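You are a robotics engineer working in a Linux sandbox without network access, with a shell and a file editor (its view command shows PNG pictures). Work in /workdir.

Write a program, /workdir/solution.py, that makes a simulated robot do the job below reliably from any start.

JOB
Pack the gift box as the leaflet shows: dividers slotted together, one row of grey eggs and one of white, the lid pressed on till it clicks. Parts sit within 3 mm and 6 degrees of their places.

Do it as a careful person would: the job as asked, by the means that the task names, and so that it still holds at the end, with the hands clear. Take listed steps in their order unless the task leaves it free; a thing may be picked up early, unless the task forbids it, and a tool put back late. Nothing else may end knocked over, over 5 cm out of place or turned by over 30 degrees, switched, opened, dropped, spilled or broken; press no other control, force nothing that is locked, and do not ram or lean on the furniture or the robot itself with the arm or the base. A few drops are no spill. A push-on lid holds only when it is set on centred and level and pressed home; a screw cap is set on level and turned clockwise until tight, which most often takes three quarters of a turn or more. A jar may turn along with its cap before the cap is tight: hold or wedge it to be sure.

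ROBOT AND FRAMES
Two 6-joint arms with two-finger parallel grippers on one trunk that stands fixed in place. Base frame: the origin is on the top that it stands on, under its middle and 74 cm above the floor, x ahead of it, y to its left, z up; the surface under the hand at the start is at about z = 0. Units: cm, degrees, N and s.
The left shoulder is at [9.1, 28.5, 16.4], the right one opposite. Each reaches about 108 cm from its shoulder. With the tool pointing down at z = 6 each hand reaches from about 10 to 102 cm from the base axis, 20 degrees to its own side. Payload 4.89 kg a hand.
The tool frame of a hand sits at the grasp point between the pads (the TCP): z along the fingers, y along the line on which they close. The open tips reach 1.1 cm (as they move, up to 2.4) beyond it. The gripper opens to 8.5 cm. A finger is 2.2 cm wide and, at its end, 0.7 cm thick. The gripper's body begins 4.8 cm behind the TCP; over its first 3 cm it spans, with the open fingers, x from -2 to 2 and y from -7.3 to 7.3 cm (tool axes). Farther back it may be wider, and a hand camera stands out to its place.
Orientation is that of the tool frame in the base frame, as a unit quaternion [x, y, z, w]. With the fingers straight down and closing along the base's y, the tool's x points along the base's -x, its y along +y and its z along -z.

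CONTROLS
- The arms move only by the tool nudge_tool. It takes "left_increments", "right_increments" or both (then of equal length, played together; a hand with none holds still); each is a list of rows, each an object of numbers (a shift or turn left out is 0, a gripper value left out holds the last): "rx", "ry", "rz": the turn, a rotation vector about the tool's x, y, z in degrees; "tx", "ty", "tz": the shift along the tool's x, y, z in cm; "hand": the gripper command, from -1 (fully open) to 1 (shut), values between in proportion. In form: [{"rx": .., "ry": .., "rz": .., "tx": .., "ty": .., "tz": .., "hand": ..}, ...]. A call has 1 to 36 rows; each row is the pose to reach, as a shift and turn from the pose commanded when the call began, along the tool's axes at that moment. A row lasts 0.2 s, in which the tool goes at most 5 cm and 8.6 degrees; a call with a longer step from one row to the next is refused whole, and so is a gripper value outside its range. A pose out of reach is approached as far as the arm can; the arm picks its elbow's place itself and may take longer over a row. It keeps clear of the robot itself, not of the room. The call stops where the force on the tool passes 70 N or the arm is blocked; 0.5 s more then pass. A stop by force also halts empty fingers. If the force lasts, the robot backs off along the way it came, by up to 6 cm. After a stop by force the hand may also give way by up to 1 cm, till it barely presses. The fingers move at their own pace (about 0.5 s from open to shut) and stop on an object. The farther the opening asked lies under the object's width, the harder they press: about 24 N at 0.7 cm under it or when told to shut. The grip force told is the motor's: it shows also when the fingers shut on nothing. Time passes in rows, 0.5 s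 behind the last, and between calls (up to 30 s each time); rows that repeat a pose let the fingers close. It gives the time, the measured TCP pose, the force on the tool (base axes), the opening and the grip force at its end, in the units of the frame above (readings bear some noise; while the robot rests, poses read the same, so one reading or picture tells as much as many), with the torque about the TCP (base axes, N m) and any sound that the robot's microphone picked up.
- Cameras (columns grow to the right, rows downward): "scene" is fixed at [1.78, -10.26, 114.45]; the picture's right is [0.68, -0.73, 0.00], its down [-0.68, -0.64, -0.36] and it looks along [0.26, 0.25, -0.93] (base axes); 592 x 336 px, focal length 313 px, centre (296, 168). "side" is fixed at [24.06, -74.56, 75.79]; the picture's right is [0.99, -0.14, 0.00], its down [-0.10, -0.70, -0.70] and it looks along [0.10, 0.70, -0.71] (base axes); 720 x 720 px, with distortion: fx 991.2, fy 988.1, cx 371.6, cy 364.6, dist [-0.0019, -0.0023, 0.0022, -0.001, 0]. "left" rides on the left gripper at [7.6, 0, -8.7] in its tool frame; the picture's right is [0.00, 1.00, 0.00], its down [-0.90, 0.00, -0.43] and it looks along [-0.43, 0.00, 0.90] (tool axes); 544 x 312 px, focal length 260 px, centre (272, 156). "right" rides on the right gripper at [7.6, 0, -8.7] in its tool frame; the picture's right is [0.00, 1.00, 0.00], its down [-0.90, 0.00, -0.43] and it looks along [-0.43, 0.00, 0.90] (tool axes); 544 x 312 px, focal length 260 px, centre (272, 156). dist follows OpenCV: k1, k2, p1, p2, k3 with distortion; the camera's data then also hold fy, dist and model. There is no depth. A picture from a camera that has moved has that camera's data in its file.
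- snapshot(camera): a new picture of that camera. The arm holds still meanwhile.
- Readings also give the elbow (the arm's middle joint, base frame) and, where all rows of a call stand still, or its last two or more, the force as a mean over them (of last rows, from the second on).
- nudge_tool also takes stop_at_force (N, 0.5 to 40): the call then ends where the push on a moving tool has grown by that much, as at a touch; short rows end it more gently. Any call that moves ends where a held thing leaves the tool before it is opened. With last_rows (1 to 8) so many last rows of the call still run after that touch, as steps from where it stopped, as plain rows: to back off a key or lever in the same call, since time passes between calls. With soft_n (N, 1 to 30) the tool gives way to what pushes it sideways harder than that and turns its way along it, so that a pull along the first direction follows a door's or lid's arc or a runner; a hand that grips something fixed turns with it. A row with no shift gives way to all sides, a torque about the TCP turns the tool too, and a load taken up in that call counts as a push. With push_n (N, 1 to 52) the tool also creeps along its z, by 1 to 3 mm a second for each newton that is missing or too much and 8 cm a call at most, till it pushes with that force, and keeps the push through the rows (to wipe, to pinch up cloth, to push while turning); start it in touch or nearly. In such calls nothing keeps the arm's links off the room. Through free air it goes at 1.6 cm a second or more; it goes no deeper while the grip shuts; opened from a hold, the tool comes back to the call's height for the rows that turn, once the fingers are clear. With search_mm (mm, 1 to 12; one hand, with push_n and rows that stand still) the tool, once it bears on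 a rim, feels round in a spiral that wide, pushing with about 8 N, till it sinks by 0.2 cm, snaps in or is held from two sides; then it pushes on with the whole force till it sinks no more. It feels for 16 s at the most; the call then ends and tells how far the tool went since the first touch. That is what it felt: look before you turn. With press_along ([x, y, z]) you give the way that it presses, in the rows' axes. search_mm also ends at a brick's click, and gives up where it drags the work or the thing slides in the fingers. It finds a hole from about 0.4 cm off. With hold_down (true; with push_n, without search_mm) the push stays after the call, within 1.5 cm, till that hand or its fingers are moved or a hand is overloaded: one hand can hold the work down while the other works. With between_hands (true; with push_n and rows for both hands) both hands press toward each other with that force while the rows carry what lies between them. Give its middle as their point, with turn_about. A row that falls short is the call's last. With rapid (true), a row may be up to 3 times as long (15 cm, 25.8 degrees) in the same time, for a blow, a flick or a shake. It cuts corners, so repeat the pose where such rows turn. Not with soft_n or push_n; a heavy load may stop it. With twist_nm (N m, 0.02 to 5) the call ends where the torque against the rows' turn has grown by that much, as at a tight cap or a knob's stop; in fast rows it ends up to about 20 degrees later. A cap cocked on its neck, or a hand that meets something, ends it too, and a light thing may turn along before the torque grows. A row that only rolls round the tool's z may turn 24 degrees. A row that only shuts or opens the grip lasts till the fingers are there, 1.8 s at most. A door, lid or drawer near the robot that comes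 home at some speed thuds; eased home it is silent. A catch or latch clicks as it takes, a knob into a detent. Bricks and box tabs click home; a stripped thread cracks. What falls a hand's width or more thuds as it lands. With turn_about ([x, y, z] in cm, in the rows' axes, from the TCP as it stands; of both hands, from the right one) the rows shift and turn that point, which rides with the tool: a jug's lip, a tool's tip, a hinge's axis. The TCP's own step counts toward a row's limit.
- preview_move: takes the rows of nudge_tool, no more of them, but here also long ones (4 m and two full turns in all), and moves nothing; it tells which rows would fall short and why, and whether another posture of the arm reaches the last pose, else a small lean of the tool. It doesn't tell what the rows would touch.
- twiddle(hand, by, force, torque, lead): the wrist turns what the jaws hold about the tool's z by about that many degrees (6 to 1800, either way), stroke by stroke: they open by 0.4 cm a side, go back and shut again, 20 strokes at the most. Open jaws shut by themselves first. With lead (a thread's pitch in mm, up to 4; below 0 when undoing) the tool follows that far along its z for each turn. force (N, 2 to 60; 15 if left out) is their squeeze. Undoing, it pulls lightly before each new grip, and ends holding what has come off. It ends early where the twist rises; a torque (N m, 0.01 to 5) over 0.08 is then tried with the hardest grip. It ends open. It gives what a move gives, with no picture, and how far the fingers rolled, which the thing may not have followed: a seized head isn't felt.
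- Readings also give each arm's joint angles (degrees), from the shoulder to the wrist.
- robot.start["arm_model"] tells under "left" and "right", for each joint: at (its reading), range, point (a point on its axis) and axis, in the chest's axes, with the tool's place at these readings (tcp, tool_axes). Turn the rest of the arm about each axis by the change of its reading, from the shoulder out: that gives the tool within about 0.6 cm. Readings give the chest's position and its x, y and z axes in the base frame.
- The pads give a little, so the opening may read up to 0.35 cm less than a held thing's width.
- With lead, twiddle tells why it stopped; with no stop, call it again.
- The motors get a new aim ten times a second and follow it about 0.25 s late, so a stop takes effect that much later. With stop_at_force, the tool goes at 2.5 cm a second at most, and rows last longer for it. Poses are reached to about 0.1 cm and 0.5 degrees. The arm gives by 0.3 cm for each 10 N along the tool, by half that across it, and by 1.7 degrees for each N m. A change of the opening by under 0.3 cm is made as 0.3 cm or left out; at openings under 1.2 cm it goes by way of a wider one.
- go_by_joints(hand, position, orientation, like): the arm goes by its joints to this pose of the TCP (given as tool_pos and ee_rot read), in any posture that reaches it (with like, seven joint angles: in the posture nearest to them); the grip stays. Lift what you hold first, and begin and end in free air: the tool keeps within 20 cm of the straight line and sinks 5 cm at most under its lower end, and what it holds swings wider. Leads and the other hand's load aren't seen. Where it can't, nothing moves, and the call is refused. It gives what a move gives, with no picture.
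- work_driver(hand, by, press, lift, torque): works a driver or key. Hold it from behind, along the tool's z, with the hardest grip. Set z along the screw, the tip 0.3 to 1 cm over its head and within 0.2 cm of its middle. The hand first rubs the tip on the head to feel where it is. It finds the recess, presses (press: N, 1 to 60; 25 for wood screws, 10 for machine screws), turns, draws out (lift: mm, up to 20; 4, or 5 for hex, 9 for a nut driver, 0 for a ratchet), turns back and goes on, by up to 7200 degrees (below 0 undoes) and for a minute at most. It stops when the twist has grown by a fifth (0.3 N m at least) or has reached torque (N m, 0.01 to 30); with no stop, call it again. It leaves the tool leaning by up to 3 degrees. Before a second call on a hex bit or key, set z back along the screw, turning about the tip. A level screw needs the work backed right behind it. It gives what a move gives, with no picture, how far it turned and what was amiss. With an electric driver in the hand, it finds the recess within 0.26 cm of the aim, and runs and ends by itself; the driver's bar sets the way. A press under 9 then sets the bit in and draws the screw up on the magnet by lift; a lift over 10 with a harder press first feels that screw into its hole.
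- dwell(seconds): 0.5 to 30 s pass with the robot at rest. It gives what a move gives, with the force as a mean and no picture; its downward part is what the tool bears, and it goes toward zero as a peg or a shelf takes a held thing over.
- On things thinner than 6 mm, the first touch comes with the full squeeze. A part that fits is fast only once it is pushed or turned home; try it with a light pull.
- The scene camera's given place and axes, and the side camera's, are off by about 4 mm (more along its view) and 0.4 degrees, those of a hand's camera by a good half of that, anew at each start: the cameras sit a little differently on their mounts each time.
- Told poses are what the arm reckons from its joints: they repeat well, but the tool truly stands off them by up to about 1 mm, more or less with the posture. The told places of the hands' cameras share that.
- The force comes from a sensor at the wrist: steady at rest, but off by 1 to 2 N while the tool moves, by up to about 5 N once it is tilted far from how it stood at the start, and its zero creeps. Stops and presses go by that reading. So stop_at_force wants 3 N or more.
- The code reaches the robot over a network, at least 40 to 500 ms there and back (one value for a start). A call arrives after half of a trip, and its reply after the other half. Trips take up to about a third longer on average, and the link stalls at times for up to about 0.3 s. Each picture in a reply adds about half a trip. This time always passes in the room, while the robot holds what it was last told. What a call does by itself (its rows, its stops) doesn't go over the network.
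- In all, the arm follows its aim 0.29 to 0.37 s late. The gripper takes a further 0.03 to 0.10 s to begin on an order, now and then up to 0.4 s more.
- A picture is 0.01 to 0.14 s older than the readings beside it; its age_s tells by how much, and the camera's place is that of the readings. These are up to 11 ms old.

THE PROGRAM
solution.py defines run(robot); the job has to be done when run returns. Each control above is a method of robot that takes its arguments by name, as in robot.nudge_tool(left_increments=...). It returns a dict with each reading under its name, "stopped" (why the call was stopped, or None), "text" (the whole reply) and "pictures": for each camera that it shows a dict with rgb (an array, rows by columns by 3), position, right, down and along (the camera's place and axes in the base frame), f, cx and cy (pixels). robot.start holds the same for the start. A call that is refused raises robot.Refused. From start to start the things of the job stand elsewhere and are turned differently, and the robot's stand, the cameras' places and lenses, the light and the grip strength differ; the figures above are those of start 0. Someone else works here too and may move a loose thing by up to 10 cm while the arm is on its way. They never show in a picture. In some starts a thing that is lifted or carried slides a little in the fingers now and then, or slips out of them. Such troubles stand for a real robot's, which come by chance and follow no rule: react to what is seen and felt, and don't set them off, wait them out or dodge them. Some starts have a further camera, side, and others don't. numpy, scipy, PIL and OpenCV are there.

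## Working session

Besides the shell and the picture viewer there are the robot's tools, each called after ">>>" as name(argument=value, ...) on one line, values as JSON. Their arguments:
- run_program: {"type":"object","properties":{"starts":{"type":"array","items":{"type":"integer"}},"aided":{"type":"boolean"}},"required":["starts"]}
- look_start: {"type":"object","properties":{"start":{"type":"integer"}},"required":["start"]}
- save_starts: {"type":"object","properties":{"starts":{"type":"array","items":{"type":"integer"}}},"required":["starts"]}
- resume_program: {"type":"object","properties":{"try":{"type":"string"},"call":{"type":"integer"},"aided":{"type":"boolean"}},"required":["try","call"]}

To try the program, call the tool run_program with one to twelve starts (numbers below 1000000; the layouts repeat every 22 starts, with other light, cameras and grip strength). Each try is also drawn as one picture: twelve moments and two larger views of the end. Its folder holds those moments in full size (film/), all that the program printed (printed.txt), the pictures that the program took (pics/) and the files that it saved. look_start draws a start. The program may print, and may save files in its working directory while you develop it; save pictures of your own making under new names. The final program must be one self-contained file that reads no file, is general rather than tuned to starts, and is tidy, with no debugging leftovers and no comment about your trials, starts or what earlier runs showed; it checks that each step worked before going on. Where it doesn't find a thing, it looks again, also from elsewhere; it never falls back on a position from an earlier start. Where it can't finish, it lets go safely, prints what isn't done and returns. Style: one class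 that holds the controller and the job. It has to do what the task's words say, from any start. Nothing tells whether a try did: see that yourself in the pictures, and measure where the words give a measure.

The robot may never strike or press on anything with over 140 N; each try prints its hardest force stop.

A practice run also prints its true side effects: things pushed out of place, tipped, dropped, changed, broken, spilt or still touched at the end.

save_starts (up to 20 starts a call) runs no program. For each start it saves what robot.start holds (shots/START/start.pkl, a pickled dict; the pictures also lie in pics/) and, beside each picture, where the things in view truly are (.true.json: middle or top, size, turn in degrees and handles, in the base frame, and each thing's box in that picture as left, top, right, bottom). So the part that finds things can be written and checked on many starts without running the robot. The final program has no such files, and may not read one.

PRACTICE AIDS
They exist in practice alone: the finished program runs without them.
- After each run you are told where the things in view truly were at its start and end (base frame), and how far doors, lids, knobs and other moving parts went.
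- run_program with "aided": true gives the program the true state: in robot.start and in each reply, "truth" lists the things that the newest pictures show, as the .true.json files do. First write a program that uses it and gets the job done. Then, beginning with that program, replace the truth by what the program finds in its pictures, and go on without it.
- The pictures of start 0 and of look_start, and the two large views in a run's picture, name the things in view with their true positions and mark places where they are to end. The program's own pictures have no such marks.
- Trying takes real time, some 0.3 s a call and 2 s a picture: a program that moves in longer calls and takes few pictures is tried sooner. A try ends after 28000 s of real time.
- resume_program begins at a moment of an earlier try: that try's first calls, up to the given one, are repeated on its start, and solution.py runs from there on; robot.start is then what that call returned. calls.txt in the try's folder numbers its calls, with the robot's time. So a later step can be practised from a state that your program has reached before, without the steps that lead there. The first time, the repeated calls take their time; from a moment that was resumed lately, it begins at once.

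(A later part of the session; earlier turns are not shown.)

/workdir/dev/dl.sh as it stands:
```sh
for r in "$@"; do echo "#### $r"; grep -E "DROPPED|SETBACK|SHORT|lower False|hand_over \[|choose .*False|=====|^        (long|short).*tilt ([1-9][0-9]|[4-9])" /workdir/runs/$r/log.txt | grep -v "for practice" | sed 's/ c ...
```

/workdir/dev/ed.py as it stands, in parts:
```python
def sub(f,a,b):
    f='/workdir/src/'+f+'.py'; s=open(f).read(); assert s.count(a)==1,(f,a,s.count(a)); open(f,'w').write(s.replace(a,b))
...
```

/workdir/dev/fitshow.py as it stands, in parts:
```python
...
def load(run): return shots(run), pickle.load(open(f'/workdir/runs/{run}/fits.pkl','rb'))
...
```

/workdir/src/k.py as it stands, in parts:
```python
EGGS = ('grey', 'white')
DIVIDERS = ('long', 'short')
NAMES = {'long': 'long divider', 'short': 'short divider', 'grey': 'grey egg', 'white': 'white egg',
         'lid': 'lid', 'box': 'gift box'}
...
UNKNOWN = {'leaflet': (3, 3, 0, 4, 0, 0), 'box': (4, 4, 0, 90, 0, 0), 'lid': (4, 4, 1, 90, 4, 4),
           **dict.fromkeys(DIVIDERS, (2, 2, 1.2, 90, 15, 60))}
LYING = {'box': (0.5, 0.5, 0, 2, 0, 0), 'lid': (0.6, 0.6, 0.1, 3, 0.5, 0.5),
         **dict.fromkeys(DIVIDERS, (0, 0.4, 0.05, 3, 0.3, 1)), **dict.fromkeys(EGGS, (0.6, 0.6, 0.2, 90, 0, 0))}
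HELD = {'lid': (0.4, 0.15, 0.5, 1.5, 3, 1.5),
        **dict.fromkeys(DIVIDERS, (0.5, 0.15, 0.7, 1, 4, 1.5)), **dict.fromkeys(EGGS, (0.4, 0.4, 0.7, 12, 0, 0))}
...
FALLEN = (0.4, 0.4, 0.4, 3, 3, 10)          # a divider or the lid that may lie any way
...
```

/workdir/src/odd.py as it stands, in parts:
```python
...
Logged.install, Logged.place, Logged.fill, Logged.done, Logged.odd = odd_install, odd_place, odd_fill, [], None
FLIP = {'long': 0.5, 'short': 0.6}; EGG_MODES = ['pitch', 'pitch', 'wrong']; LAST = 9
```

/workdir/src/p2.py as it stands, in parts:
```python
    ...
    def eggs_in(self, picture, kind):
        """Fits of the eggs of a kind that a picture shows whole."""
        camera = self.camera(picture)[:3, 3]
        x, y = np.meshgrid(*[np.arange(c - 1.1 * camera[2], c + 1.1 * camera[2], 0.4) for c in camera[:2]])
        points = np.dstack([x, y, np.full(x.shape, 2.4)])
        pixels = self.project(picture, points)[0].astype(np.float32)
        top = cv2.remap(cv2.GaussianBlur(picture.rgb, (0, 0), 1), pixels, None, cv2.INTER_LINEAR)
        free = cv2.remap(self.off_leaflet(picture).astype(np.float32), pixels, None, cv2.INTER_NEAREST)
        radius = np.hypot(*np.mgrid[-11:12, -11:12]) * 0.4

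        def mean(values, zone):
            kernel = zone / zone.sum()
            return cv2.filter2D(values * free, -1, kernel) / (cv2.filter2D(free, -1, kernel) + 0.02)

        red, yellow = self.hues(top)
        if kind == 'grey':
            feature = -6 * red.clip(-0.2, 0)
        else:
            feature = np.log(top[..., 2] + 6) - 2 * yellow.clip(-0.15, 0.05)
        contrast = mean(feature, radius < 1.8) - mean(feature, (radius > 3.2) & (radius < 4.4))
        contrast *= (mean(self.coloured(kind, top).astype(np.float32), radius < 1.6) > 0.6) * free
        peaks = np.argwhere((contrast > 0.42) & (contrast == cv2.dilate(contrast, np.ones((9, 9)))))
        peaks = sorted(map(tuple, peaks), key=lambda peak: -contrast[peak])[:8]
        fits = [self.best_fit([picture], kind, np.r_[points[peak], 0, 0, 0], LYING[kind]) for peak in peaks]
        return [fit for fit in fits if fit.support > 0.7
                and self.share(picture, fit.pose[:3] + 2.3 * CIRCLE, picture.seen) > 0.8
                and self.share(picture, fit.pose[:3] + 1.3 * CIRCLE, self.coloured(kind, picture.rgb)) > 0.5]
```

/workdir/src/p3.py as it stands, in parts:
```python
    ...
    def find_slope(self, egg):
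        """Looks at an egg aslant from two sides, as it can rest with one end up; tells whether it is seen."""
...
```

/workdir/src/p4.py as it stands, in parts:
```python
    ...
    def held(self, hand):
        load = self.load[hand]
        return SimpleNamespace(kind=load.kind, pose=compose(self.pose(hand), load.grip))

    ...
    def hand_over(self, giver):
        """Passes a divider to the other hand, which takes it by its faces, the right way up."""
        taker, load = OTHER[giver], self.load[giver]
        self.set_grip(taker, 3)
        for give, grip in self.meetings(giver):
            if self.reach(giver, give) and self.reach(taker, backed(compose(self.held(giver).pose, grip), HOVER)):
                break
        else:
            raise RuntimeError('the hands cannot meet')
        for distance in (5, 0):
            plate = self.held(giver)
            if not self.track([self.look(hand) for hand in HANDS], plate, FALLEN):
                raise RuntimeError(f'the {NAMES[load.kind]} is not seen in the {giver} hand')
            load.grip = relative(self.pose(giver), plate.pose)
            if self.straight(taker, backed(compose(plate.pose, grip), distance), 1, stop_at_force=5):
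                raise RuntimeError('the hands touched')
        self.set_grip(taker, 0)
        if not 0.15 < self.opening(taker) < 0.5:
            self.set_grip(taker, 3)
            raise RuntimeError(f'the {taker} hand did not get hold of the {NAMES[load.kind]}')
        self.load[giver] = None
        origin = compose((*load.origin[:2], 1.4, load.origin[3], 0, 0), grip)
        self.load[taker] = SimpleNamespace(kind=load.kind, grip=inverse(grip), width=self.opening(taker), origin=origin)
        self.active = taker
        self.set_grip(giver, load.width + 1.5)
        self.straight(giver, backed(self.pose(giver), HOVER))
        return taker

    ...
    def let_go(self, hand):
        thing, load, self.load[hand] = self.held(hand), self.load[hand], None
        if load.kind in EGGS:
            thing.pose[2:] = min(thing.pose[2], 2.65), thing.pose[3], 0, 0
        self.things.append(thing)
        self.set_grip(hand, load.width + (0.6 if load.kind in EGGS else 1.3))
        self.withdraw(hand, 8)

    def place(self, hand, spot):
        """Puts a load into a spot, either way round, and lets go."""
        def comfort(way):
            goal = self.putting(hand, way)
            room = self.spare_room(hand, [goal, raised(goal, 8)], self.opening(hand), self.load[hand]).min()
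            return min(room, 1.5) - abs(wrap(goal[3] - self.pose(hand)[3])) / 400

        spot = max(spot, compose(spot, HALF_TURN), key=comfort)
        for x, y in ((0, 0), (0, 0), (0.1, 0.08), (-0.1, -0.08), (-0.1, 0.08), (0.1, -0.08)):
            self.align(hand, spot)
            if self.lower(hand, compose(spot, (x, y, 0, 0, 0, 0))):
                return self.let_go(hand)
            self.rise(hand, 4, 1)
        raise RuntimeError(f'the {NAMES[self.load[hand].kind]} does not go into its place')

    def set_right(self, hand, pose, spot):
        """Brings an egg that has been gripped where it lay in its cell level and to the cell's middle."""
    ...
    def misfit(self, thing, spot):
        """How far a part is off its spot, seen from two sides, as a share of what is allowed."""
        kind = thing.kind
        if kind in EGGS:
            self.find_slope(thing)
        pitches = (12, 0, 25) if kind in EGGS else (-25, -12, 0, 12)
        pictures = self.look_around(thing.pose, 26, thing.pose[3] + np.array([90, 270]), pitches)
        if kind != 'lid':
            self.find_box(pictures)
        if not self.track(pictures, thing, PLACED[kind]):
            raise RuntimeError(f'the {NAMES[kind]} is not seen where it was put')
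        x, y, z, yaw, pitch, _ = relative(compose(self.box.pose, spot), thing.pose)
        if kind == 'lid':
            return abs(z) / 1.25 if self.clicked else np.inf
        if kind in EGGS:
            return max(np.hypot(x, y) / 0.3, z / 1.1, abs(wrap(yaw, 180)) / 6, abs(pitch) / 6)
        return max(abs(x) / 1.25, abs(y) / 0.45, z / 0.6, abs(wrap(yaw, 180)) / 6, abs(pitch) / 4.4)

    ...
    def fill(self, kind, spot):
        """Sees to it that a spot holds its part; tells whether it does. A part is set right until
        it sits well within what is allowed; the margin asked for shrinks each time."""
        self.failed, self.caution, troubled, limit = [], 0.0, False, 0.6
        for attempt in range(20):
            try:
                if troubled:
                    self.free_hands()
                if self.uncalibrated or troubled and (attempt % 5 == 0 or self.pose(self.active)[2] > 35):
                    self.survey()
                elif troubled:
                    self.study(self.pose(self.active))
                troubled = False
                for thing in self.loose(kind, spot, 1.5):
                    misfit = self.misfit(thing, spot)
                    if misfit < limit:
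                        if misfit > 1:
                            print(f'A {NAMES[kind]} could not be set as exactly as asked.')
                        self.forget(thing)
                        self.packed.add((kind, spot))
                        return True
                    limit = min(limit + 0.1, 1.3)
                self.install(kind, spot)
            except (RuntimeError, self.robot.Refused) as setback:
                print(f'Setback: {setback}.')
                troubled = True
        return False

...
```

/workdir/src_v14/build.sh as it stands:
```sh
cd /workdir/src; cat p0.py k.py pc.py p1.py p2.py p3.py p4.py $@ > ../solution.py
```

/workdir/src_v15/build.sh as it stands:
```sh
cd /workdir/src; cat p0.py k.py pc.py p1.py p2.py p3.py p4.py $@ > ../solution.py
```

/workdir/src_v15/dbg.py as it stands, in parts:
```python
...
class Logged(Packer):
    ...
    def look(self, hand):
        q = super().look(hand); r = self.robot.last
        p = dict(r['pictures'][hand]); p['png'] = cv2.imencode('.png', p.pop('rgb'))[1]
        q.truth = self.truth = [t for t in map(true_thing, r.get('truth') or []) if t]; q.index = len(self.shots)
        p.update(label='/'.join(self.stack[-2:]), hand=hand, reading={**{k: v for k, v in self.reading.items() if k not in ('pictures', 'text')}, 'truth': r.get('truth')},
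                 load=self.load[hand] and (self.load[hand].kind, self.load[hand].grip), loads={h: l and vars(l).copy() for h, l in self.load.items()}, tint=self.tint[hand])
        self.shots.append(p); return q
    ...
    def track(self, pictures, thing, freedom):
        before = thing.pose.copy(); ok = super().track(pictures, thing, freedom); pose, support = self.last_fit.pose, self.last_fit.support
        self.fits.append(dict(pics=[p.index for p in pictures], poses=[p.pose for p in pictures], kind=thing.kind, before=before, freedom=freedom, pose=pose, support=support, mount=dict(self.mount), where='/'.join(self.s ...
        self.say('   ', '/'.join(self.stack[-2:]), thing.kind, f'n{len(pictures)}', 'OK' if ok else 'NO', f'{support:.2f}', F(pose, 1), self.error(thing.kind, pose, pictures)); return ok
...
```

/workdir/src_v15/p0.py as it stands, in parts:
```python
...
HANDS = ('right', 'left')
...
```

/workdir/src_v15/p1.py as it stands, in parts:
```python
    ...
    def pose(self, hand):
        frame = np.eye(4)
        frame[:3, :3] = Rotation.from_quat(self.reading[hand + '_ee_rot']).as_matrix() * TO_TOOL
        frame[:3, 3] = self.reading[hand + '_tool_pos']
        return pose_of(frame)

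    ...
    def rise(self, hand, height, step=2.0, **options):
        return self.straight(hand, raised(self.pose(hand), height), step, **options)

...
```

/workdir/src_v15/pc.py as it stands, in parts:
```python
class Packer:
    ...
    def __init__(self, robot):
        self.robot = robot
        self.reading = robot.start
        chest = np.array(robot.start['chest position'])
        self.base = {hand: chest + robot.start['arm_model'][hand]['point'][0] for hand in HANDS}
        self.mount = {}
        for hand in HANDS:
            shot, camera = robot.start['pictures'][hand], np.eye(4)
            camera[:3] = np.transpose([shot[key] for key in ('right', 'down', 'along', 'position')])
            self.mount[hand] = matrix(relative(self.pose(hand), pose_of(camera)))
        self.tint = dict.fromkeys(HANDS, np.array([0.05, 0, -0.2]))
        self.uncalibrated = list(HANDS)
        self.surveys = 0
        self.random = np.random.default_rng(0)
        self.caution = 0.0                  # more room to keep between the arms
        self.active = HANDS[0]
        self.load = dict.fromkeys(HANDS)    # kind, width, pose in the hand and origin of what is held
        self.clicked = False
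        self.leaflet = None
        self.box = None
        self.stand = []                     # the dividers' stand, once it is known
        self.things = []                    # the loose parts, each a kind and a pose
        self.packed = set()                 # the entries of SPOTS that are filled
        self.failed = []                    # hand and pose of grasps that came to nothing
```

```bash
cd /workdir; for r in 53 54; do echo "### $r"; awk '$1>170 && $1<720' runs/022_start$r/log.txt | grep -v "^        " | grep -v "locate lid\|take_stock\|measure box\|approach" | sed 's/ cpu [0-9]*$//; s/  */ /g' | cut -c1-160 | head -62; done
```

```text
### 53
 186.6 c72 p23 stop ['free_hands'] left {'stop_at_force': 4} [45.47 -20.01 5.73 -82.71 -0.16 -0.01] 
 201.9 c80 p26 locate long n3 0.72 1.72 [45.8 -22.0 2.5 -83.0 0.1 2.0] err [-0.03 0.09 0.13 -0.01] tilt 180
 201.9 c80 p26 locate short n3 0.75 1.67 [41.6 -22.3 2.8 97.1 -0.3 2.4] err [-0.04 -0.09 0.42 0.13] tilt 0
 201.9 c80 p26 locate short n3 0.78 1.78 [37.6 -22.7 2.2 -83.4 -4.8 12.8] err [-0.18 0.18 -0.23 -0.45] tilt 0
 201.9 c80 p26 choose long left grip [-1.9 0.0 2.4 0.0 0.0 0.0] play 2.0 cost -8.3 direct True
 233.2 c87 p29 locate long n3 0.86 1.86 [45.8 -22.0 2.6 97.1 0.3 1.2] err [-0.03 -0.10 0.15 0.07] tilt 180
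 233.2 c87 p29 locate short n3 0.80 1.80 [37.5 -22.8 1.8 97.0 0.4 169.2] err [0.04 -0.14 -0.55 0.00] tilt 0
 233.2 c87 p29 locate short n3 0.75 1.61 [41.7 -22.3 2.8 -82.8 0.2 0.3] err [-0.01 0.19 0.37 0.24] tilt 0
 233.2 c87 p29 choose long left grip [1.9 -0.0 2.4 180.0 0.0 0.0] play 2.0 cost -8.3 direct True
 233.2 c87 p29 choose long left grip [1.9 -0.0 2.4 180.0 0.0 0.0] play 2.0 cost -8.3 direct True
 257.6 c92 p31 fill/grasp long n1 OK 0.68 [45.7 -22.0 2.6 97.2 -0.1 -0.4] err [-0.04 -0.05 0.19 0.16] tilt 180
 263.0 c95 p31 grasp opening 0.28 [1.88 -0.00 -2.32 -180.00 -0.03 0.00]
 265.3 c96 p31 lift opening 0.28
 275.9 c101 p33 align/measure long n2 OK 0.89 [39.8 0.2 9.7 168.0 0.5 0.8] err [-0.07 0.11 0.10 0.01] tilt 180
 279.5 c104 p35 align/measure long n2 OK 0.93 [39.9 0.2 5.6 168.4 0.9 0.2] err [-0.05 0.09 0.16 -0.58] tilt 179
 289.2 c109 p35 stop ['lower'] left {'stop_at_force': 6} [38.33 0.38 4.28 -11.47 0.73 1.54] 
 290.6 c110 p35 stop ['lower'] left {'stop_at_force': 12} [38.33 0.37 4.28 -11.47 0.73 1.54] 
 290.6 c110 p35 lower True off [-0.08 0.10 0.06 -0.14 0.61 -0.19]
 312.3 c119 p37 fill/misfit box n2 OK 0.98 [40.1 0.1 0.0 -11.7 0.0 0.0] err [0.10 0.02 0.00 0.30] tilt 0
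 312.3 c119 p37 fill/misfit long n2 OK 0.83 [40.1 0.1 1.9 168.2 0.1 -0.1] err [-0.02 -0.03 0.10 0.18] tilt 180
 312.3 c119 p37 misfit long 0.16 [0.01 0.04 0.10 179.88 0.14 -0.13] true [0.10 0.02 0.00 0.00]
 312.3 c119 p37 fill ======== long (0, 0) True
 312.3 c119 p37 choose short left grip [2.3 0.0 2.4 0.0 0.0 0.0] play 2.0 cost -8.3 direct True
 331.0 c126 p40 locate short n3 0.79 1.71 [41.6 -22.4 2.7 -82.8 -0.3 -0.7] err [0.09 0.11 0.32 0.24] tilt 0
 331.0 c126 p40 locate short n3 0.81 1.81 [37.4 -22.9 2.2 -83.1 -0.9 -12.3] err [0.09 -0.05 -0.16 -0.13] tilt 0
 331.0 c126 p40 choose short left grip [2.3 0.0 2.4 0.0 0.0 0.0] play 2.0 cost -8.3 direct True
 331.0 c126 p40 choose short left grip [2.3 0.0 2.4 0.0 0.0 0.0] play 2.0 cost -8.3 direct True
 350.9 c131 p42 fill/grasp short n1 OK 0.49 [41.6 -22.4 2.7 -83.0 0.0 0.2] err [0.10 0.05 0.31 0.04] tilt 0
 356.2 c134 p42 grasp opening 0.28 [-2.29 -0.00 -2.33 -0.00 -0.14 0.00]
 358.3 c135 p42 lift opening 0.28
 374.3 c142 p44 fill/hand_over short n2 OK 0.61 [40.0 -11.9 24.0 -0.2 -0.3 90.3] err [0.10 0.35 0.05 -0.16] tilt 90
 377.9 c145 p46 fill/hand_over short n2 NO 0.22 [40.0 -12.1 24.0 -0.1 -0.3 90.0] err [0.09 0.23 0.04 -0.15] tilt 90
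 377.9 c145 p46 SETBACK in ['fill', 'hand_over'] the short divider is not seen in the left hand
 412.4 c158 p49 locate short n3 0.79 1.71 [41.7 -22.4 2.8 -83.0 0.3 2.0] err [0.01 0.16 0.37 0.04] tilt 0
 412.4 c158 p49 locate short n3 0.82 1.82 [37.5 -22.8 2.2 -83.0 -0.7 -7.9] err [0.05 0.05 -0.16 -0.01] tilt 0
 412.4 c158 p49 choose short left grip [-2.3 0.0 2.4 180.0 0.0 0.0] play 2.0 cost -8.3 direct True
 438.6 c165 p52 locate short n3 0.80 1.75 [41.5 -22.4 2.7 96.5 -1.1 5.8] err [0.01 0.00 0.28 -0.50] tilt 0
 438.6 c165 p52 locate short n3 0.81 1.81 [37.4 -22.9 2.6 96.7 0.1 6.4] err [-0.07 0.03 0.16 -0.32] tilt 0
 438.6 c165 p52 choose short left grip [2.3 0.0 2.4 0.0 0.0 0.0] play 2.0 cost -8.3 direct True
 438.6 c165 p52 choose short left grip [2.3 0.0 2.4 0.0 0.0 0.0] play 2.0 cost -8.3 direct True
 456.1 c170 p54 fill/grasp short n1 OK 0.62 [41.6 -22.3 2.6 96.2 -0.0 -0.0] err [0.05 -0.08 0.25 -0.79] tilt 0
 461.3 c173 p54 grasp opening 0.32 [-2.34 -0.00 -2.38 0.00 -0.09 0.00]
 463.5 c174 p54 lift opening 0.28
 474.4 c179 p56 align/measure short n2 OK 0.88 [37.0 0.6 9.4 78.4 -1.2 3.0] err [-0.07 -0.09 -0.16 -0.63] tilt 0
 477.8 c182 p58 align/measure short n2 OK 0.87 [37.0 0.7 5.5 78.5 -0.1 0.2] err [-0.03 -0.11 -0.15 -0.46] tilt 3
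 482.6 c184 p58 stop ['lower'] left {'stop_at_force': 6} [37.49 3.04 5.71 78.10 1.37 -3.32] 
 482.6 c184 p58 lower False off [0.00 -0.11 1.25 -0.35 0.11 -0.26]
 503.0 c192 p60 align/measure short n2 OK 0.85 [37.0 0.6 9.8 78.5 0.8 -0.2] err [0.03 -0.04 -0.17 -0.53] tilt 3
 506.4 c195 p62 align/measure short n2 OK 0.92 [37.1 0.6 5.4 78.5 -0.2 0.2] err [-0.01 -0.05 -0.18 -0.48] tilt 3
 511.4 c197 p62 stop ['lower'] left {'stop_at_force': 6} [37.42 2.96 5.74 78.53 0.80 -3.34] 
 511.4 c197 p62 lower False off [-0.03 -0.11 1.23 -0.03 0.20 -0.20]
 531.8 c205 p64 align/measure short n2 OK 0.83 [37.0 0.6 9.9 78.4 0.1 -0.1] err [-0.01 -0.10 -0.09 -0.55] tilt 3
 535.4 c208 p66 align/measure short n2 OK 0.82 [37.0 0.6 5.6 78.6 -0.7 -0.1] err [0.00 -0.09 0.03 -0.36] tilt 3
 540.4 c210 p66 stop ['lower'] left {'stop_at_force': 6} [37.37 3.07 5.71 78.52 1.25 -2.98] 
 540.4 c210 p66 lower False off [-0.06 -0.07 1.39 -0.05 0.14 -0.13]
 560.8 c218 p68 align/measure short n2 OK 0.82 [37.0 0.6 9.6 78.3 0.7 -0.1] err [0.04 -0.03 -0.18 -0.69] tilt 3
 564.6 c221 p70 align/measure short n2 OK 0.82 [36.9 0.6 5.5 78.6 -0.9 0.2] err [0.02 -0.03 -0.20 -0.37] tilt 3
 569.5 c223 p70 stop ['lower'] left {'stop_at_force': 6} [37.48 2.86 5.71 78.44 1.09 -2.96] 
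 569.5 c223 p70 lower False off [-0.01 -0.06 1.20 -0.01 -0.17 0.02]
 589.9 c231 p72 align/measure short n2 OK 0.86 [37.0 0.6 9.8 78.5 1.4 -0.1] err [0.00 -0.04 -0.16 -0.49] tilt 3
 593.4 c234 p74 align/measure short n2 OK 0.87 [37.0 0.5 5.6 79.2 -0.4 0.4] err [-0.02 -0.08 -0.10 0.24] tilt 3
 598.4 c236 p74 stop ['lower'] left {'stop_at_force': 6} [37.19 2.77 5.72 78.53 0.95 -3.52] 
### 54
 172.8 c63 p21 fill/hand_over long n2 OK 0.80 [33.1 12.7 23.9 -0.0 -0.0 -90.2] err [0.01 0.44 -0.06 -0.04] tilt 90
 176.4 c66 p23 fill/hand_over long n2 OK 0.75 [33.1 12.8 23.9 0.8 -0.1 -90.6] err [0.02 0.53 -0.05 0.84] tilt 90
 185.2 c70 p23 hand_over [31 -0 24 0 0 90] [35 15 24 -179 0 91]
 185.2 c70 p23 FLIPPED long
 202.7 c74 p23 stop ['free_hands'] left {'stop_at_force': 4} [51.81 -20.20 5.34 77.41 0.23 -0.11] 
 223.8 c83 p26 locate long n3 0.84 1.84 [52.2 -18.4 2.6 77.7 -0.6 -2.0] err [-0.12 -0.03 0.15 0.71] tilt 180
 223.8 c83 p26 locate short n3 0.69 1.64 [44.0 -16.4 2.2 -102.3 -0.8 7.9] err [0.04 0.04 -0.17 0.70] tilt 0
 223.8 c83 p26 locate short n3 0.81 1.78 [48.0 -17.4 2.8 -102.7 -1.8 -3.6] err [0.08 -0.08 0.37 0.27] tilt 0
 223.8 c83 p26 choose long left grip [-1.9 0.0 2.4 0.0 0.0 0.0] play 2.0 cost -8.3 direct True
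 256.1 c90 p29 locate long n3 0.91 1.91 [52.2 -18.2 2.6 -102.5 0.1 1.8] err [-0.07 0.03 0.16 0.55] tilt 180
 256.1 c90 p29 locate short n3 0.84 1.81 [44.1 -16.3 2.7 77.4 0.5 0.6] err [-0.00 -0.07 0.26 0.43] tilt 0
 256.1 c90 p29 locate short n3 0.89 1.89 [48.1 -17.2 2.7 77.2 -0.9 -1.5] err [0.07 -0.03 0.35 0.16] tilt 0
 256.1 c90 p29 choose long left grip [1.9 -0.0 2.4 180.0 0.0 0.0] play 2.0 cost -8.3 direct True
 256.1 c90 p29 choose long left grip [1.9 -0.0 2.4 180.0 0.0 0.0] play 2.0 cost -8.3 direct True
 274.4 c95 p31 fill/grasp long n1 OK 0.54 [52.3 -18.4 2.5 -102.6 -0.3 0.3] err [0.11 0.10 0.12 0.43] tilt 180
 280.1 c98 p31 grasp opening 0.27 [1.88 -0.00 -2.34 180.00 0.02 -0.00]
 282.5 c99 p31 lift opening 0.27
 297.1 c104 p33 align/measure long n2 OK 0.92 [18.9 1.7 9.7 3.1 0.3 0.6] err [-0.08 0.04 -0.03 0.06] tilt 180
 300.9 c107 p35 align/measure long n2 OK 0.95 [19.1 1.6 5.5 3.4 0.6 0.5] err [-0.01 0.02 -0.01 0.43] tilt 180
 311.2 c112 p35 stop ['lower'] left {'stop_at_force': 6} [20.91 1.72 4.29 -177.48 0.44 0.81] 
 312.7 c113 p35 stop ['lower'] left {'stop_at_force': 12} [20.92 1.72 4.29 -177.48 0.44 0.81] 
 312.7 c113 p35 lower True off [-0.04 -0.03 0.01 -0.16 0.46 0.11]
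 333.3 c121 p37 fill/misfit box n2 OK 0.95 [19.1 1.6 0.0 2.8 0.0 0.0] err [-0.02 0.03 0.00 -0.25] tilt 0
 333.3 c121 p37 fill/misfit long n2 OK 0.85 [19.1 1.6 2.0 2.4 0.1 0.1] err [0.06 -0.02 0.15 0.43] tilt 180
 333.3 c121 p37 misfit long 0.26 [-0.02 -0.04 0.15 -0.33 0.06 0.14] true [-0.10 0.01 0.00 -1.00]
 333.3 c121 p37 fill ======== long (0, 0) True
 333.3 c121 p37 choose short left grip [2.3 0.0 2.4 0.0 0.0 0.0] play 2.0 cost -4.9 direct True
 354.3 c128 p40 locate short n3 0.86 1.86 [44.2 -16.4 2.7 77.5 -0.1 -5.0] err [0.01 -0.08 0.29 0.48] tilt 0
 354.3 c128 p40 locate short n3 0.85 1.85 [48.2 -17.2 2.8 -102.6 -0.1 0.0] err [-0.08 -0.06 0.38 0.37] tilt 0
 354.3 c128 p40 choose short left grip [2.3 0.0 2.4 0.0 0.0 0.0] play 2.0 cost -4.9 direct True
 354.3 c128 p40 choose short left grip [2.3 0.0 2.4 0.0 0.0 0.0] play 2.0 cost -4.9 direct True
 371.8 c133 p42 fill/grasp short n1 OK 0.63 [44.1 -16.3 2.7 77.2 -0.0 -0.5] err [0.07 0.02 0.27 0.16] tilt 0
 377.7 c136 p42 grasp opening 0.27 [-2.34 0.00 -2.35 -0.00 -0.21 -0.00]
 380.1 c137 p42 lift opening 0.27
 395.6 c143 p44 fill/hand_over short n2 OK 0.58 [40.0 -11.9 24.0 -0.1 -0.8 91.0] err [0.10 0.27 0.02 -0.06] tilt 90
 399.4 c146 p46 fill/hand_over short n2 NO 0.25 [40.0 -11.9 24.0 -0.1 -1.0 91.1] err [0.12 0.26 0.01 -0.07] tilt 90
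 399.4 c146 p46 SETBACK in ['fill', 'hand_over'] the short divider is not seen in the left hand
 440.4 c159 p49 locate short n3 0.86 1.86 [44.3 -16.5 2.7 -103.0 0.2 5.8] err [0.04 0.21 0.26 -0.02] tilt 0
 440.4 c159 p49 locate short n3 0.83 1.83 [48.3 -17.3 2.7 77.3 -0.6 -0.3] err [-0.03 -0.07 0.28 0.29] tilt 0
 440.4 c159 p49 choose short left grip [2.3 0.0 2.4 0.0 0.0 0.0] play 2.0 cost -4.9 direct True
 468.7 c166 p52 locate short n3 0.77 1.77 [48.1 -17.3 2.7 -102.9 -0.3 -5.1] err [0.03 -0.11 0.35 0.09] tilt 0
 468.7 c166 p52 locate short n3 0.78 1.78 [44.2 -16.4 2.7 -102.8 0.0 -0.3] err [-0.03 0.06 0.29 0.22] tilt 0
 468.7 c166 p52 choose short left grip [2.3 0.0 2.4 0.0 0.0 0.0] play 2.0 cost -4.9 direct True
 468.7 c166 p52 choose short left grip [2.3 0.0 2.4 0.0 0.0 0.0] play 2.0 cost -4.9 direct True
 488.7 c171 p54 fill/grasp short n1 OK 0.51 [48.1 -17.2 2.7 -101.9 -0.0 -0.1] err [-0.03 -0.11 0.34 1.10] tilt 0
 494.4 c174 p54 grasp opening 0.27 [-2.26 0.00 -2.36 0.00 0.27 0.00]
 496.6 c175 p54 lift opening 0.27
 508.0 c179 p56 align/measure short n2 OK 0.84 [15.8 1.2 9.4 -87.5 0.1 -1.2] err [0.16 -0.10 0.04 -0.52] tilt 0
 511.6 c182 p58 align/measure short n2 OK 0.88 [15.9 1.5 5.5 -87.1 -0.7 -0.1] err [0.12 -0.05 0.00 -0.08] tilt 1
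 516.7 c184 p58 stop ['lower'] left {'stop_at_force': 6} [16.09 -0.68 5.82 -87.41 -0.03 1.46] 
 516.7 c184 p58 lower False off [0.03 0.02 1.43 -0.22 -0.10 0.04]
 521.8 c189 p60 align/measure short n2 OK 0.85 [16.0 1.5 9.8 -87.2 -0.0 0.1] err [0.09 -0.09 0.10 -0.16] tilt 2
 525.6 c192 p62 align/measure short n2 OK 0.85 [15.9 1.7 5.5 -87.5 -0.1 0.0] err [0.02 -0.14 -0.01 -0.47] tilt 2
 530.6 c194 p62 stop ['lower'] left {'stop_at_force': 6} [15.99 -0.60 5.83 -87.89 0.22 1.38] 
 530.6 c194 p62 lower False off [0.06 0.03 1.42 -0.20 0.07 0.02]
 535.7 c199 p64 align/measure short n2 OK 0.84 [15.8 1.7 9.8 -88.0 0.4 0.1] err [0.15 -0.08 0.09 0.02] tilt 2
 539.5 c202 p66 align/measure short n2 OK 0.85 [15.8 1.6 5.6 -87.5 -0.2 0.2] err [0.07 -0.07 0.09 -0.48] tilt 2
 544.4 c204 p66 stop ['lower'] left {'stop_at_force': 6} [16.08 -0.55 5.83 -87.89 0.06 1.38] 
 544.4 c204 p66 lower False off [-0.01 0.02 1.43 -0.07 0.25 -0.05]
 549.5 c209 p68 align/measure short n2 OK 0.83 [15.9 1.7 9.8 -88.0 0.5 0.1] err [0.13 -0.11 0.01 -0.00] tilt 2
 553.2 c212 p70 align/measure short n2 OK 0.82 [15.8 1.8 5.5 -87.9 -1.0 -0.4] err [0.02 -0.07 0.01 0.12] tilt 1
 558.3 c214 p70 stop ['lower'] left {'stop_at_force': 6} [15.87 -0.42 5.81 -87.73 0.29 1.63] 
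```

```bash
cd /workdir; awk '$1>480' runs/022_start52/log.txt | grep -E "misfit (grey|white|long|short) [0-9]|grasp opening|lift open|lower (T|F)|SETBACK|====|PITCH|WRONG|fill/misfit (long|short)" | sed 's/ cpu [0-9]*$//; s/  */ /g; s/SETBACK in//; s/ c[0-9]* / /' | cut -c1-125 | head -150
```

```text
 503.1 p53 grasp opening 0.3 [-2.26 0.00 -2.35 180.00 -0.01 -0.00]
 505.6 p53 lift opening 0.3
 536.6 p57 lower True off [-0.06 0.00 0.23 0.03 0.14 0.36]
 561.1 p59 fill/misfit short n2 OK 0.86 [23.8 1.5 1.9 -156.5 0.7 0.2] err [0.02 -0.07 0.07 -0.49] tilt 3
 561.1 p59 misfit short 0.15 [0.00 0.05 0.07 179.57 0.65 0.24] true [-0.03 -0.14 0.00 0.00]
 561.1 p59 fill ======== short (3.13, 0) True
 573.9 p61 fill/misfit long n2 OK 0.65 [22.8 4.2 1.8 -66.7 -0.6 0.1] err [0.27 0.10 -0.02 -0.75] tilt 0
 573.9 p61 misfit long 0.15 [0.16 0.07 -0.02 -0.78 -0.62 0.10] true [0.00 0.00 0.00 -0.00]
 573.9 p61 fill ======== long (0, 0) True
 595.6 p63 fill/misfit short n2 OK 0.86 [21.4 7.2 1.9 23.9 -0.2 0.2] err [-0.03 -0.03 0.05 -0.07] tilt 0
 595.6 p63 misfit short 0.12 [0.05 -0.05 0.05 0.06 -0.17 0.20] true [0.04 -0.08 0.00 0.00]
 595.6 p63 fill ======== short (-3.13, 0) True
 612.5 p65 fill/misfit short n2 OK 0.89 [23.8 1.5 1.9 23.7 -0.5 -0.1] err [-0.05 0.08 0.06 -0.26] tilt 3
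 612.5 p65 misfit short 0.12 [-0.03 0.04 0.06 -0.30 -0.53 -0.09] true [-0.03 -0.14 0.00 0.00]
 612.5 p65 fill ======== short (3.13, 0) True
 659.8 p70 grasp opening 4.44 [0.04 0.00 -2.00 3.22 0.11 -0.01]
 662.4 p70 lift opening 4.44
 675.9 p72 lower True off [-0.00 -0.11 1.29 0.17 -0.38 -0.37]
 679.7 p72 WRONG CELL
 747.1 p80 grasp opening 4.4 [-0.03 0.00 -2.10 1.80 -0.18 -0.18]
 749.7 p80 lift opening 4.4
 762.3 p82 lower True off [0.03 -0.03 1.11 0.06 -0.18 -0.18]
 796.5 p86 misfit grey 0.81 [-0.22 0.10 0.16 179.15 0.00 0.00] true [-0.18 0.14 0.05 -1.00]
 820.7 p89 grasp opening 3.77 [-0.04 0.00 -3.25 38.86 0.20 0.30]
 825.5 p89 lower True off [0.03 -0.01 0.04 0.20 0.00 -0.00]
 858.5 p93 misfit grey 0.57 [-0.04 0.01 0.12 176.60 0.00 0.00] true [0.01 0.05 0.05 -4.00]
 858.5 p93 fill ======== grey (-6.26, 2.62) True
 904.4 p98 grasp opening 4.4 [0.05 -0.00 -1.99 0.77 -0.17 -0.55]
 907.0 p98 lift opening 4.4
 932.5 p100 lower True off [-0.78 -0.02 1.32 -0.05 -0.23 0.20]
 936.5 p100 PITCHED
 967.6 p104 misfit grey 4.64 [0.19 0.01 0.28 -1.34 27.87 -0.00] true [0.25 -0.05 0.05 -2.00]
 991.1 p107 grasp opening 3.77 [-0.05 -0.00 -3.44 -0.08 24.59 -0.18]
 996.9 p107  ['fill', 'set_right', 'lower'] the grey egg slipped out of the left hand
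1050.6 p114 misfit grey 3.95 [0.15 0.14 0.11 -0.84 23.71 0.00] true [0.20 0.09 0.05 -2.00]
1074.0 p117 grasp opening 3.74 [0.06 0.00 -3.43 -179.44 24.13 -0.00]
1079.7 p117  ['fill', 'set_right', 'lower'] the grey egg slipped out of the left hand
1143.8 p124 misfit grey 1.48 [0.44 -0.02 0.29 -2.02 0.00 0.00] true [0.38 0.01 0.15 -3.00]
1167.5 p127 grasp opening 3.85 [0.01 -0.00 -3.33 1.73 -11.97 -0.73]
1172.7 p127 lower True off [0.06 0.01 0.43 -0.03 -0.30 -0.02]
1206.5 p131 misfit grey 0.96 [-0.28 0.05 0.25 -0.03 0.00 0.00] true [-0.38 0.02 0.05 -1.00]
1231.7 p134 grasp opening 3.77 [-0.04 0.00 -3.29 -0.73 11.94 -0.12]
1237.0 p134 lower True off [0.00 0.02 0.43 -0.29 0.26 -0.00]
1271.6 p138 misfit grey 1.25 [0.33 0.07 0.30 -7.50 0.00 0.00] true [0.29 0.05 -0.05 -8.00]
1296.4 p141 grasp opening 3.77 [-0.05 0.00 -3.31 179.97 -12.38 -0.02]
1301.2 p141 lower True off [0.02 0.03 0.26 0.05 -0.21 -0.30]
1341.5 p145 misfit grey 0.29 [-0.04 0.02 0.32 -0.37 0.00 0.00] true [0.03 -0.06 0.05 -1.00]
1341.5 p145 fill ======== grey (6.26, 2.62) True
1379.9 p150 grasp opening 3.96 [0.00 -0.00 -3.04 -40.21 0.12 0.23]
1382.5 p150 lift opening 3.92
1396.5 p152 lower True off [-0.50 0.00 0.91 0.11 0.06 -0.17]
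1400.4 p152 PITCHED
1434.0 p156 misfit grey 4.75 [0.17 -0.00 0.36 1.62 28.49 -0.00] true [0.15 -0.06 0.05 1.00]
1456.7 p159 grasp opening 3.77 [0.02 -0.00 -3.37 0.77 11.95 -0.28]
1461.9 p159  ['fill', 'set_right', 'lower'] the grey egg slipped out of the left hand
1516.1 p166 misfit grey 4.59 [0.28 0.14 0.26 -0.55 27.53 -0.00] true [0.24 0.12 0.05 -2.00]
1539.9 p169 grasp opening 3.55 [0.25 0.00 -3.49 179.19 36.37 -0.22]
1542.2 p169  ['fill', 'set_right'] the grey egg slipped out of the left hand
1607.4 p176 misfit grey 4.87 [0.51 0.10 0.36 -0.52 29.21 0.00] true [0.46 0.13 0.05 -1.00]
1635.8 p179  ['fill', 'grasp'] the left hand did not get hold of the grey egg
1696.4 p186 misfit grey 4.44 [-0.02 0.15 0.18 2.07 26.66 0.00] true [-0.08 0.07 0.05 3.00]
1720.1 p189 grasp opening 3.66 [-0.15 -0.00 -3.49 0.63 36.56 -0.04]
1725.5 p189 lower True off [-0.05 0.08 0.75 0.26 4.67 0.17]
1760.3 p193 misfit grey 2.28 [0.67 0.12 0.40 4.44 0.00 0.00] true [0.64 0.02 0.05 6.00]
1783.8 p196 grasp opening 3.51 [0.03 -0.00 -3.38 0.75 0.35 -0.08]
1788.4 p196  ['fill', 'set_right', 'lower'] the grey egg slipped out of the left hand
1842.3 p203 misfit grey 1.11 [0.27 0.20 0.15 0.17 0.00 0.00] true [0.27 0.16 0.05 1.00]
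1867.0 p206 grasp opening 3.59 [0.09 -0.00 -3.37 179.37 0.09 -0.07]
1871.5 p206  ['fill', 'set_right', 'lower'] the grey egg slipped out of the left hand
1937.3 p213 misfit grey 0.76 [0.22 0.04 0.30 0.48 0.00 0.00] true [0.28 0.06 0.05 -0.00]
1937.3 p213 fill ======== grey (0, 2.62) True
1977.9 p218 grasp opening 4.4 [-0.03 0.00 -2.07 0.53 -0.06 0.25]
1980.3 p218 lift opening 4.4
1994.1 p220 lower True off [-0.73 -0.01 1.21 0.38 -0.12 -0.21]
1998.1 p220 PITCHED
2028.9 p224 misfit white 4.82 [0.04 -0.06 0.36 1.24 28.94 0.00] true [0.09 -0.05 0.05 0.00]
2049.4 p227  ['fill', 'grasp'] the white egg is no longer where it was seen
2115.3 p234 misfit white 4.65 [0.05 -0.05 0.25 1.33 27.88 -0.00] true [0.09 -0.05 0.05 0.00]
2138.4 p237 grasp opening 3.74 [0.13 -0.00 -3.38 -179.34 23.91 0.06]
2143.6 p237 lower False off [0.07 0.05 0.79 0.27 2.54 0.34]
2186.1 p241 misfit white 4.92 [0.33 0.13 0.34 -0.73 29.49 0.00] true [0.39 0.16 0.05 -2.00]
2209.3 p244 grasp opening 3.77 [0.09 0.00 -3.34 179.93 23.95 -0.28]
2215.2 p244 lower False off [0.13 0.10 0.87 -0.26 2.93 0.05]
2256.4 p248 misfit white 1.89 [0.54 0.16 0.28 0.27 0.00 0.00] true [0.52 0.22 0.05 -1.00]
2280.6 p251 grasp opening 3.92 [0.10 0.00 -3.33 43.86 0.02 0.11]
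2285.4 p251 lower True off [0.03 0.06 0.01 -0.23 -0.13 0.39]
2318.5 p255 misfit white 0.83 [-0.02 0.13 0.31 -4.99 0.00 0.00] true [-0.02 0.21 0.05 -6.00]
2318.5 p255 fill ======== white (-6.26, -2.62) True
2358.0 p260 grasp opening 4.4 [-0.06 -0.00 -1.96 -0.24 0.47 -0.08]
2360.6 p260 lift opening 4.4
2374.4 p262 lower True off [-0.70 0.02 1.16 0.11 -0.25 0.14]
2378.4 p262 PITCHED
2409.2 p266 misfit white 4.57 [0.02 -0.04 0.26 -0.56 27.44 -0.00] true [0.02 -0.00 0.05 0.00]
2432.5 p269 grasp opening 3.66 [-0.02 0.00 -3.40 -178.80 12.27 -0.33]
2439.1 p269  ['fill', 'set_right', 'lower'] the white egg slipped out of the left hand
2499.0 p276 misfit white 4.69 [-0.03 0.05 0.21 0.39 28.12 0.00] true [0.05 0.09 0.05 0.00]
2522.2 p279 grasp opening 3.51 [0.17 0.00 -3.53 -179.26 36.07 -0.10]
2524.4 p279  ['fill', 'set_right'] the white egg slipped out of the left hand
2584.1 p286 misfit white 4.92 [0.19 0.14 0.24 0.96 29.53 0.00] true [0.18 0.15 0.05 1.00]
2607.0 p289 grasp opening 3.29 [0.09 -0.00 -3.66 -0.18 0.07 0.14]
2608.7 p289  ['fill', 'set_right'] the white egg slipped out of the left hand
2663.1 p296 misfit white 4.43 [-0.61 -0.05 0.22 -2.18 26.55 0.00] true [-0.57 -0.11 0.05 -2.00]
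2690.1 p299  ['fill', 'grasp'] the left hand did not get hold of the white egg
2759.8 p310 misfit white 4.74 [-0.29 -0.05 0.26 -1.58 28.45 0.00] true [-0.25 -0.13 0.05 -1.00]
2782.2 p313 grasp opening 3.81 [0.01 -0.00 -3.37 0.37 11.85 -0.19]
2788.1 p313 lower False off [0.23 0.03 0.90 -0.09 -0.70 0.26]
2822.7 p317 misfit white 4.81 [-0.25 0.05 0.28 1.92 28.88 -0.00] true [-0.18 0.05 0.05 2.00]
2845.9 p320 grasp opening 3.63 [0.16 0.00 -3.49 178.43 24.27 -0.05]
2851.7 p320  ['fill', 'set_right', 'lower'] the white egg slipped out of the left hand
2913.2 p327 misfit white 4.74 [-0.10 0.06 0.25 0.71 28.46 -0.00] true [-0.09 0.02 0.05 1.00]
2935.9 p330 grasp opening 3.63 [0.02 -0.00 -3.47 0.58 11.83 -0.74]
2939.7 p330  ['fill', 'set_right', 'lower'] the white egg slipped out of the left hand
2993.5 p337 misfit white 4.61 [-0.32 0.02 0.23 0.14 27.67 -0.00] true [-0.31 -0.00 0.05 0.00]
3016.0 p340 grasp opening 3.77 [-0.08 -0.00 -3.38 0.39 24.20 -0.03]
3021.2 p340  ['fill', 'set_right', 'lower'] the white egg slipped out of the left hand
3075.2 p347 misfit white 4.91 [0.44 0.23 0.19 -175.74 -29.48 -0.00] true [0.53 0.20 0.05 4.00]
3107.3 p350 grasp opening 4.14 [-0.02 0.00 -3.38 -85.97 -0.75 14.60]
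3109.5 p350  ['fill', 'set_right'] the white egg slipped out of the left hand
3188.2 p361 misfit white 4.87 [-0.45 0.24 0.25 3.23 29.21 -0.00] true [-0.43 0.19 0.05 4.00]
3210.9 p364 grasp opening 3.55 [0.17 -0.00 -3.48 179.37 36.42 -0.17]
3213.2 p364  ['fill', 'set_right'] the white egg slipped out of the left hand
3273.3 p371 misfit white 4.64 [-0.19 0.17 0.24 3.87 27.85 0.00] true [-0.21 0.22 0.05 4.00]
3297.4 p374 grasp opening 3.85 [0.10 0.00 -3.26 178.87 24.26 -0.22]
3303.4 p374 lower False off [-0.05 0.09 1.34 0.11 -0.28 0.12]
3345.1 p378 misfit white 4.70 [0.02 0.14 0.25 -0.90 28.22 0.00] true [0.07 0.12 0.05 -1.00]
3367.2 p381 grasp opening 3.37 [0.13 -0.00 -3.64 -0.69 -0.01 0.50]
3368.8 p381  ['fill', 'set_right'] the white egg slipped out of the left hand
3422.8 p388 misfit white 4.74 [-0.64 0.01 0.30 1.22 28.43 -0.00] true [-0.51 -0.00 0.05 1.00]
3446.4 p391 grasp opening 3.55 [0.12 -0.00 -3.50 179.00 12.04 0.16]
3450.9 p391  ['fill', 'set_right', 'lower'] the white egg slipped out of the left hand
3510.9 p398 misfit white 4.92 [-0.67 0.01 0.34 -1.59 29.51 0.00] true [-0.64 -0.06 0.05 -2.00]
3534.1 p401 grasp opening 3.4 [-0.17 -0.00 -3.54 -0.03 36.43 -0.26]
3535.7 p401  ['fill', 'set_right'] the white egg slipped out of the left hand
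3601.4 p412 misfit white 4.70 [-0.33 0.12 0.22 1.00 28.22 0.00] true [-0.25 0.11 0.05 1.00]
3624.7 p415 grasp opening 3.77 [0.02 -0.00 -3.34 1.13 24.25 0.08]
3630.5 p415 lower False off [-0.07 0.10 1.30 0.30 -0.07 0.56]
3664.8 p419 misfit white 4.64 [0.08 0.14 0.22 -4.21 27.85 0.00] true [0.16 0.07 0.05 -4.00]
3687.3 p422 grasp opening 3.74 [-0.03 -0.00 -3.37 0.19 23.95 -0.24]
3693.3 p422  ['fill', 'set_right', 'lower'] the white egg slipped out of the left hand
3746.7 p429 misfit white 0.53 [-0.04 0.12 0.29 -3.18 0.00 0.00] true [-0.08 0.03 0.05 -4.00]
3746.7 p429 fill ======== white (6.26, -2.62) True
3799.0 p434 grasp opening 4.44 [-0.01 -0.00 -2.02 -1.05 0.18 -0.64]
3801.6 p434 lift opening 4.4
3815.7 p436 lower True off [0.81 0.07 1.31 -0.06 0.37 0.21]
3820.2 p436 PITCHED
3849.8 p440 misfit white 5.30 [-0.02 0.00 0.15 -177.18 -31.79 0.00] true [-0.06 -0.04 0.05 2.00]
3872.5 p443 grasp opening 3.59 [-0.02 0.00 -3.53 0.19 -35.64 0.21]
3874.7 p443  ['fill', 'set_right'] the white egg slipped out of the right hand
3930.5 p450 misfit white 5.37 [-0.02 0.21 0.19 2.61 32.25 0.00] true [0.05 0.24 0.05 1.00]
3959.7 p453 grasp opening 3.59 [0.02 -0.00 -3.39 0.07 35.90 0.38]
```

```bash
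cd /workdir/dev; python3 - <<'E'
from ed import *
sub('k',"""**dict.fromkeys(DIVIDERS, (2, 2, 1.2, 90, 15, 60))}""","""**dict.fromkeys(DIVIDERS, (2, 2, 1.2, 90, 15, 60)), **dict.fromkeys(EGGS, (0.6, 0.6, 0.2, 90, 0, 0))}""")
sub('k',"""**dict.fromkeys(EGGS, (0.6, 0.6, 0.2, 90, 0, 0))}
HELD""","""**dict.fromkeys(EGGS, (0.6, 0.6, 0, 90, 0, 0))}
HELD""")
sub('p2',"np.r_[points[peak], 0, 0, 0], LYING[kind])","np.r_[points[peak], 0, 0, 0], UNKNOWN[kind])")
sub('p4',"""        kind = thing.kind
        if kind in EGGS:
            self.find_slope(thing)
        pitches = (12, 0, 25) if kind in EGGS else (-25, -12, 0, 12)
""","""        kind = thing.kind
        if kind in EGGS:
            self.find_slope(thing)
        height, pitches = thing.pose[2], (12, 0, 25) if kind in EGGS else (-25, -12, 0, 12)
""")
sub('p4',"""            raise RuntimeError(f'the {NAMES[kind]} is not seen where it was put')
""","""            raise RuntimeError(f'the {NAMES[kind]} is not seen where it was put')
        if kind in EGGS:
            thing.pose[2] = height
""")
sub('p4',"""            plate = self.held(giver)
            if not self.track([self.look(hand) for hand in HANDS], plate, FALLEN):
""","""            plate, by_edges = self.held(giver), load.width > 1
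            if by_edges and not self.track([self.look(hand) for hand in HANDS], plate, FALLEN):
""")
sub('p4',"""                return self.let_go(hand)
            self.rise(hand, 4, 1)
        raise RuntimeError(f'the {NAMES[self.load[hand].kind]} does not go into its place')
""","""                return self.let_go(hand)
            self.rise(hand, 4, 1)
        self.jams += 1
        raise RuntimeError(f'the {NAMES[self.load[hand].kind]} does not go into its place')
""")
sub('p4',"""        self.failed, self.caution, troubled, limit = [], 0.0, False, 0.6
        for attempt in range(20):
            try:
""","""        self.failed, self.caution, self.jams, troubled, limit = [], 0.0, 0, False, 0.6
        for attempt in range(20):
            if self.jams == 3:
                break
            try:
""")
sub('p4',"""                    limit = min(limit + 0.1, 1.3)
""","""                    limit = min(limit + 0.1 * (misfit < 2.5), 1.3)
""")
sub('pc',"""        self.failed = []                    # hand and pose of grasps that came to nothing
""","""        self.failed = []                    # hand and pose of grasps that came to nothing
        self.jams = 0                       # how often a part would not go into the spot at hand
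""")
sub('odd',"FLIP = {'long': 0.5, 'short': 0.6}; EGG_MODES = ['pitch', 'pitch', 'wrong']; LAST = 9","FLIP = {'long': 0, 'short': 0.5}; EGG_MODES = ['pitch', 'pitch', 'pitch', 'wrong']; LAST = 7")
E
cd ..; sh src/build.sh dbg.py odd.py; python3 -c "import solution"; cat > dev/eg.sh <<'E'
for r in "$@"; do echo "### $r"; grep -E "misfit (grey|white|long|short) [0-9]|grasp opening [3-5]|lift open.* 3\.|lower F|SETBACK|PITCH|WRONG|FLIPP|hand_over \[|stop \['(grasp|set_right|roll)" /workdir/runs/$r/log.txt | sed 's/ cpu [0-9]*$//; s/  */ /g; s/SETBACK in//; s/ c[0-9]* / /' | cut -c1-125; done
E
```

```text
(no output)
```

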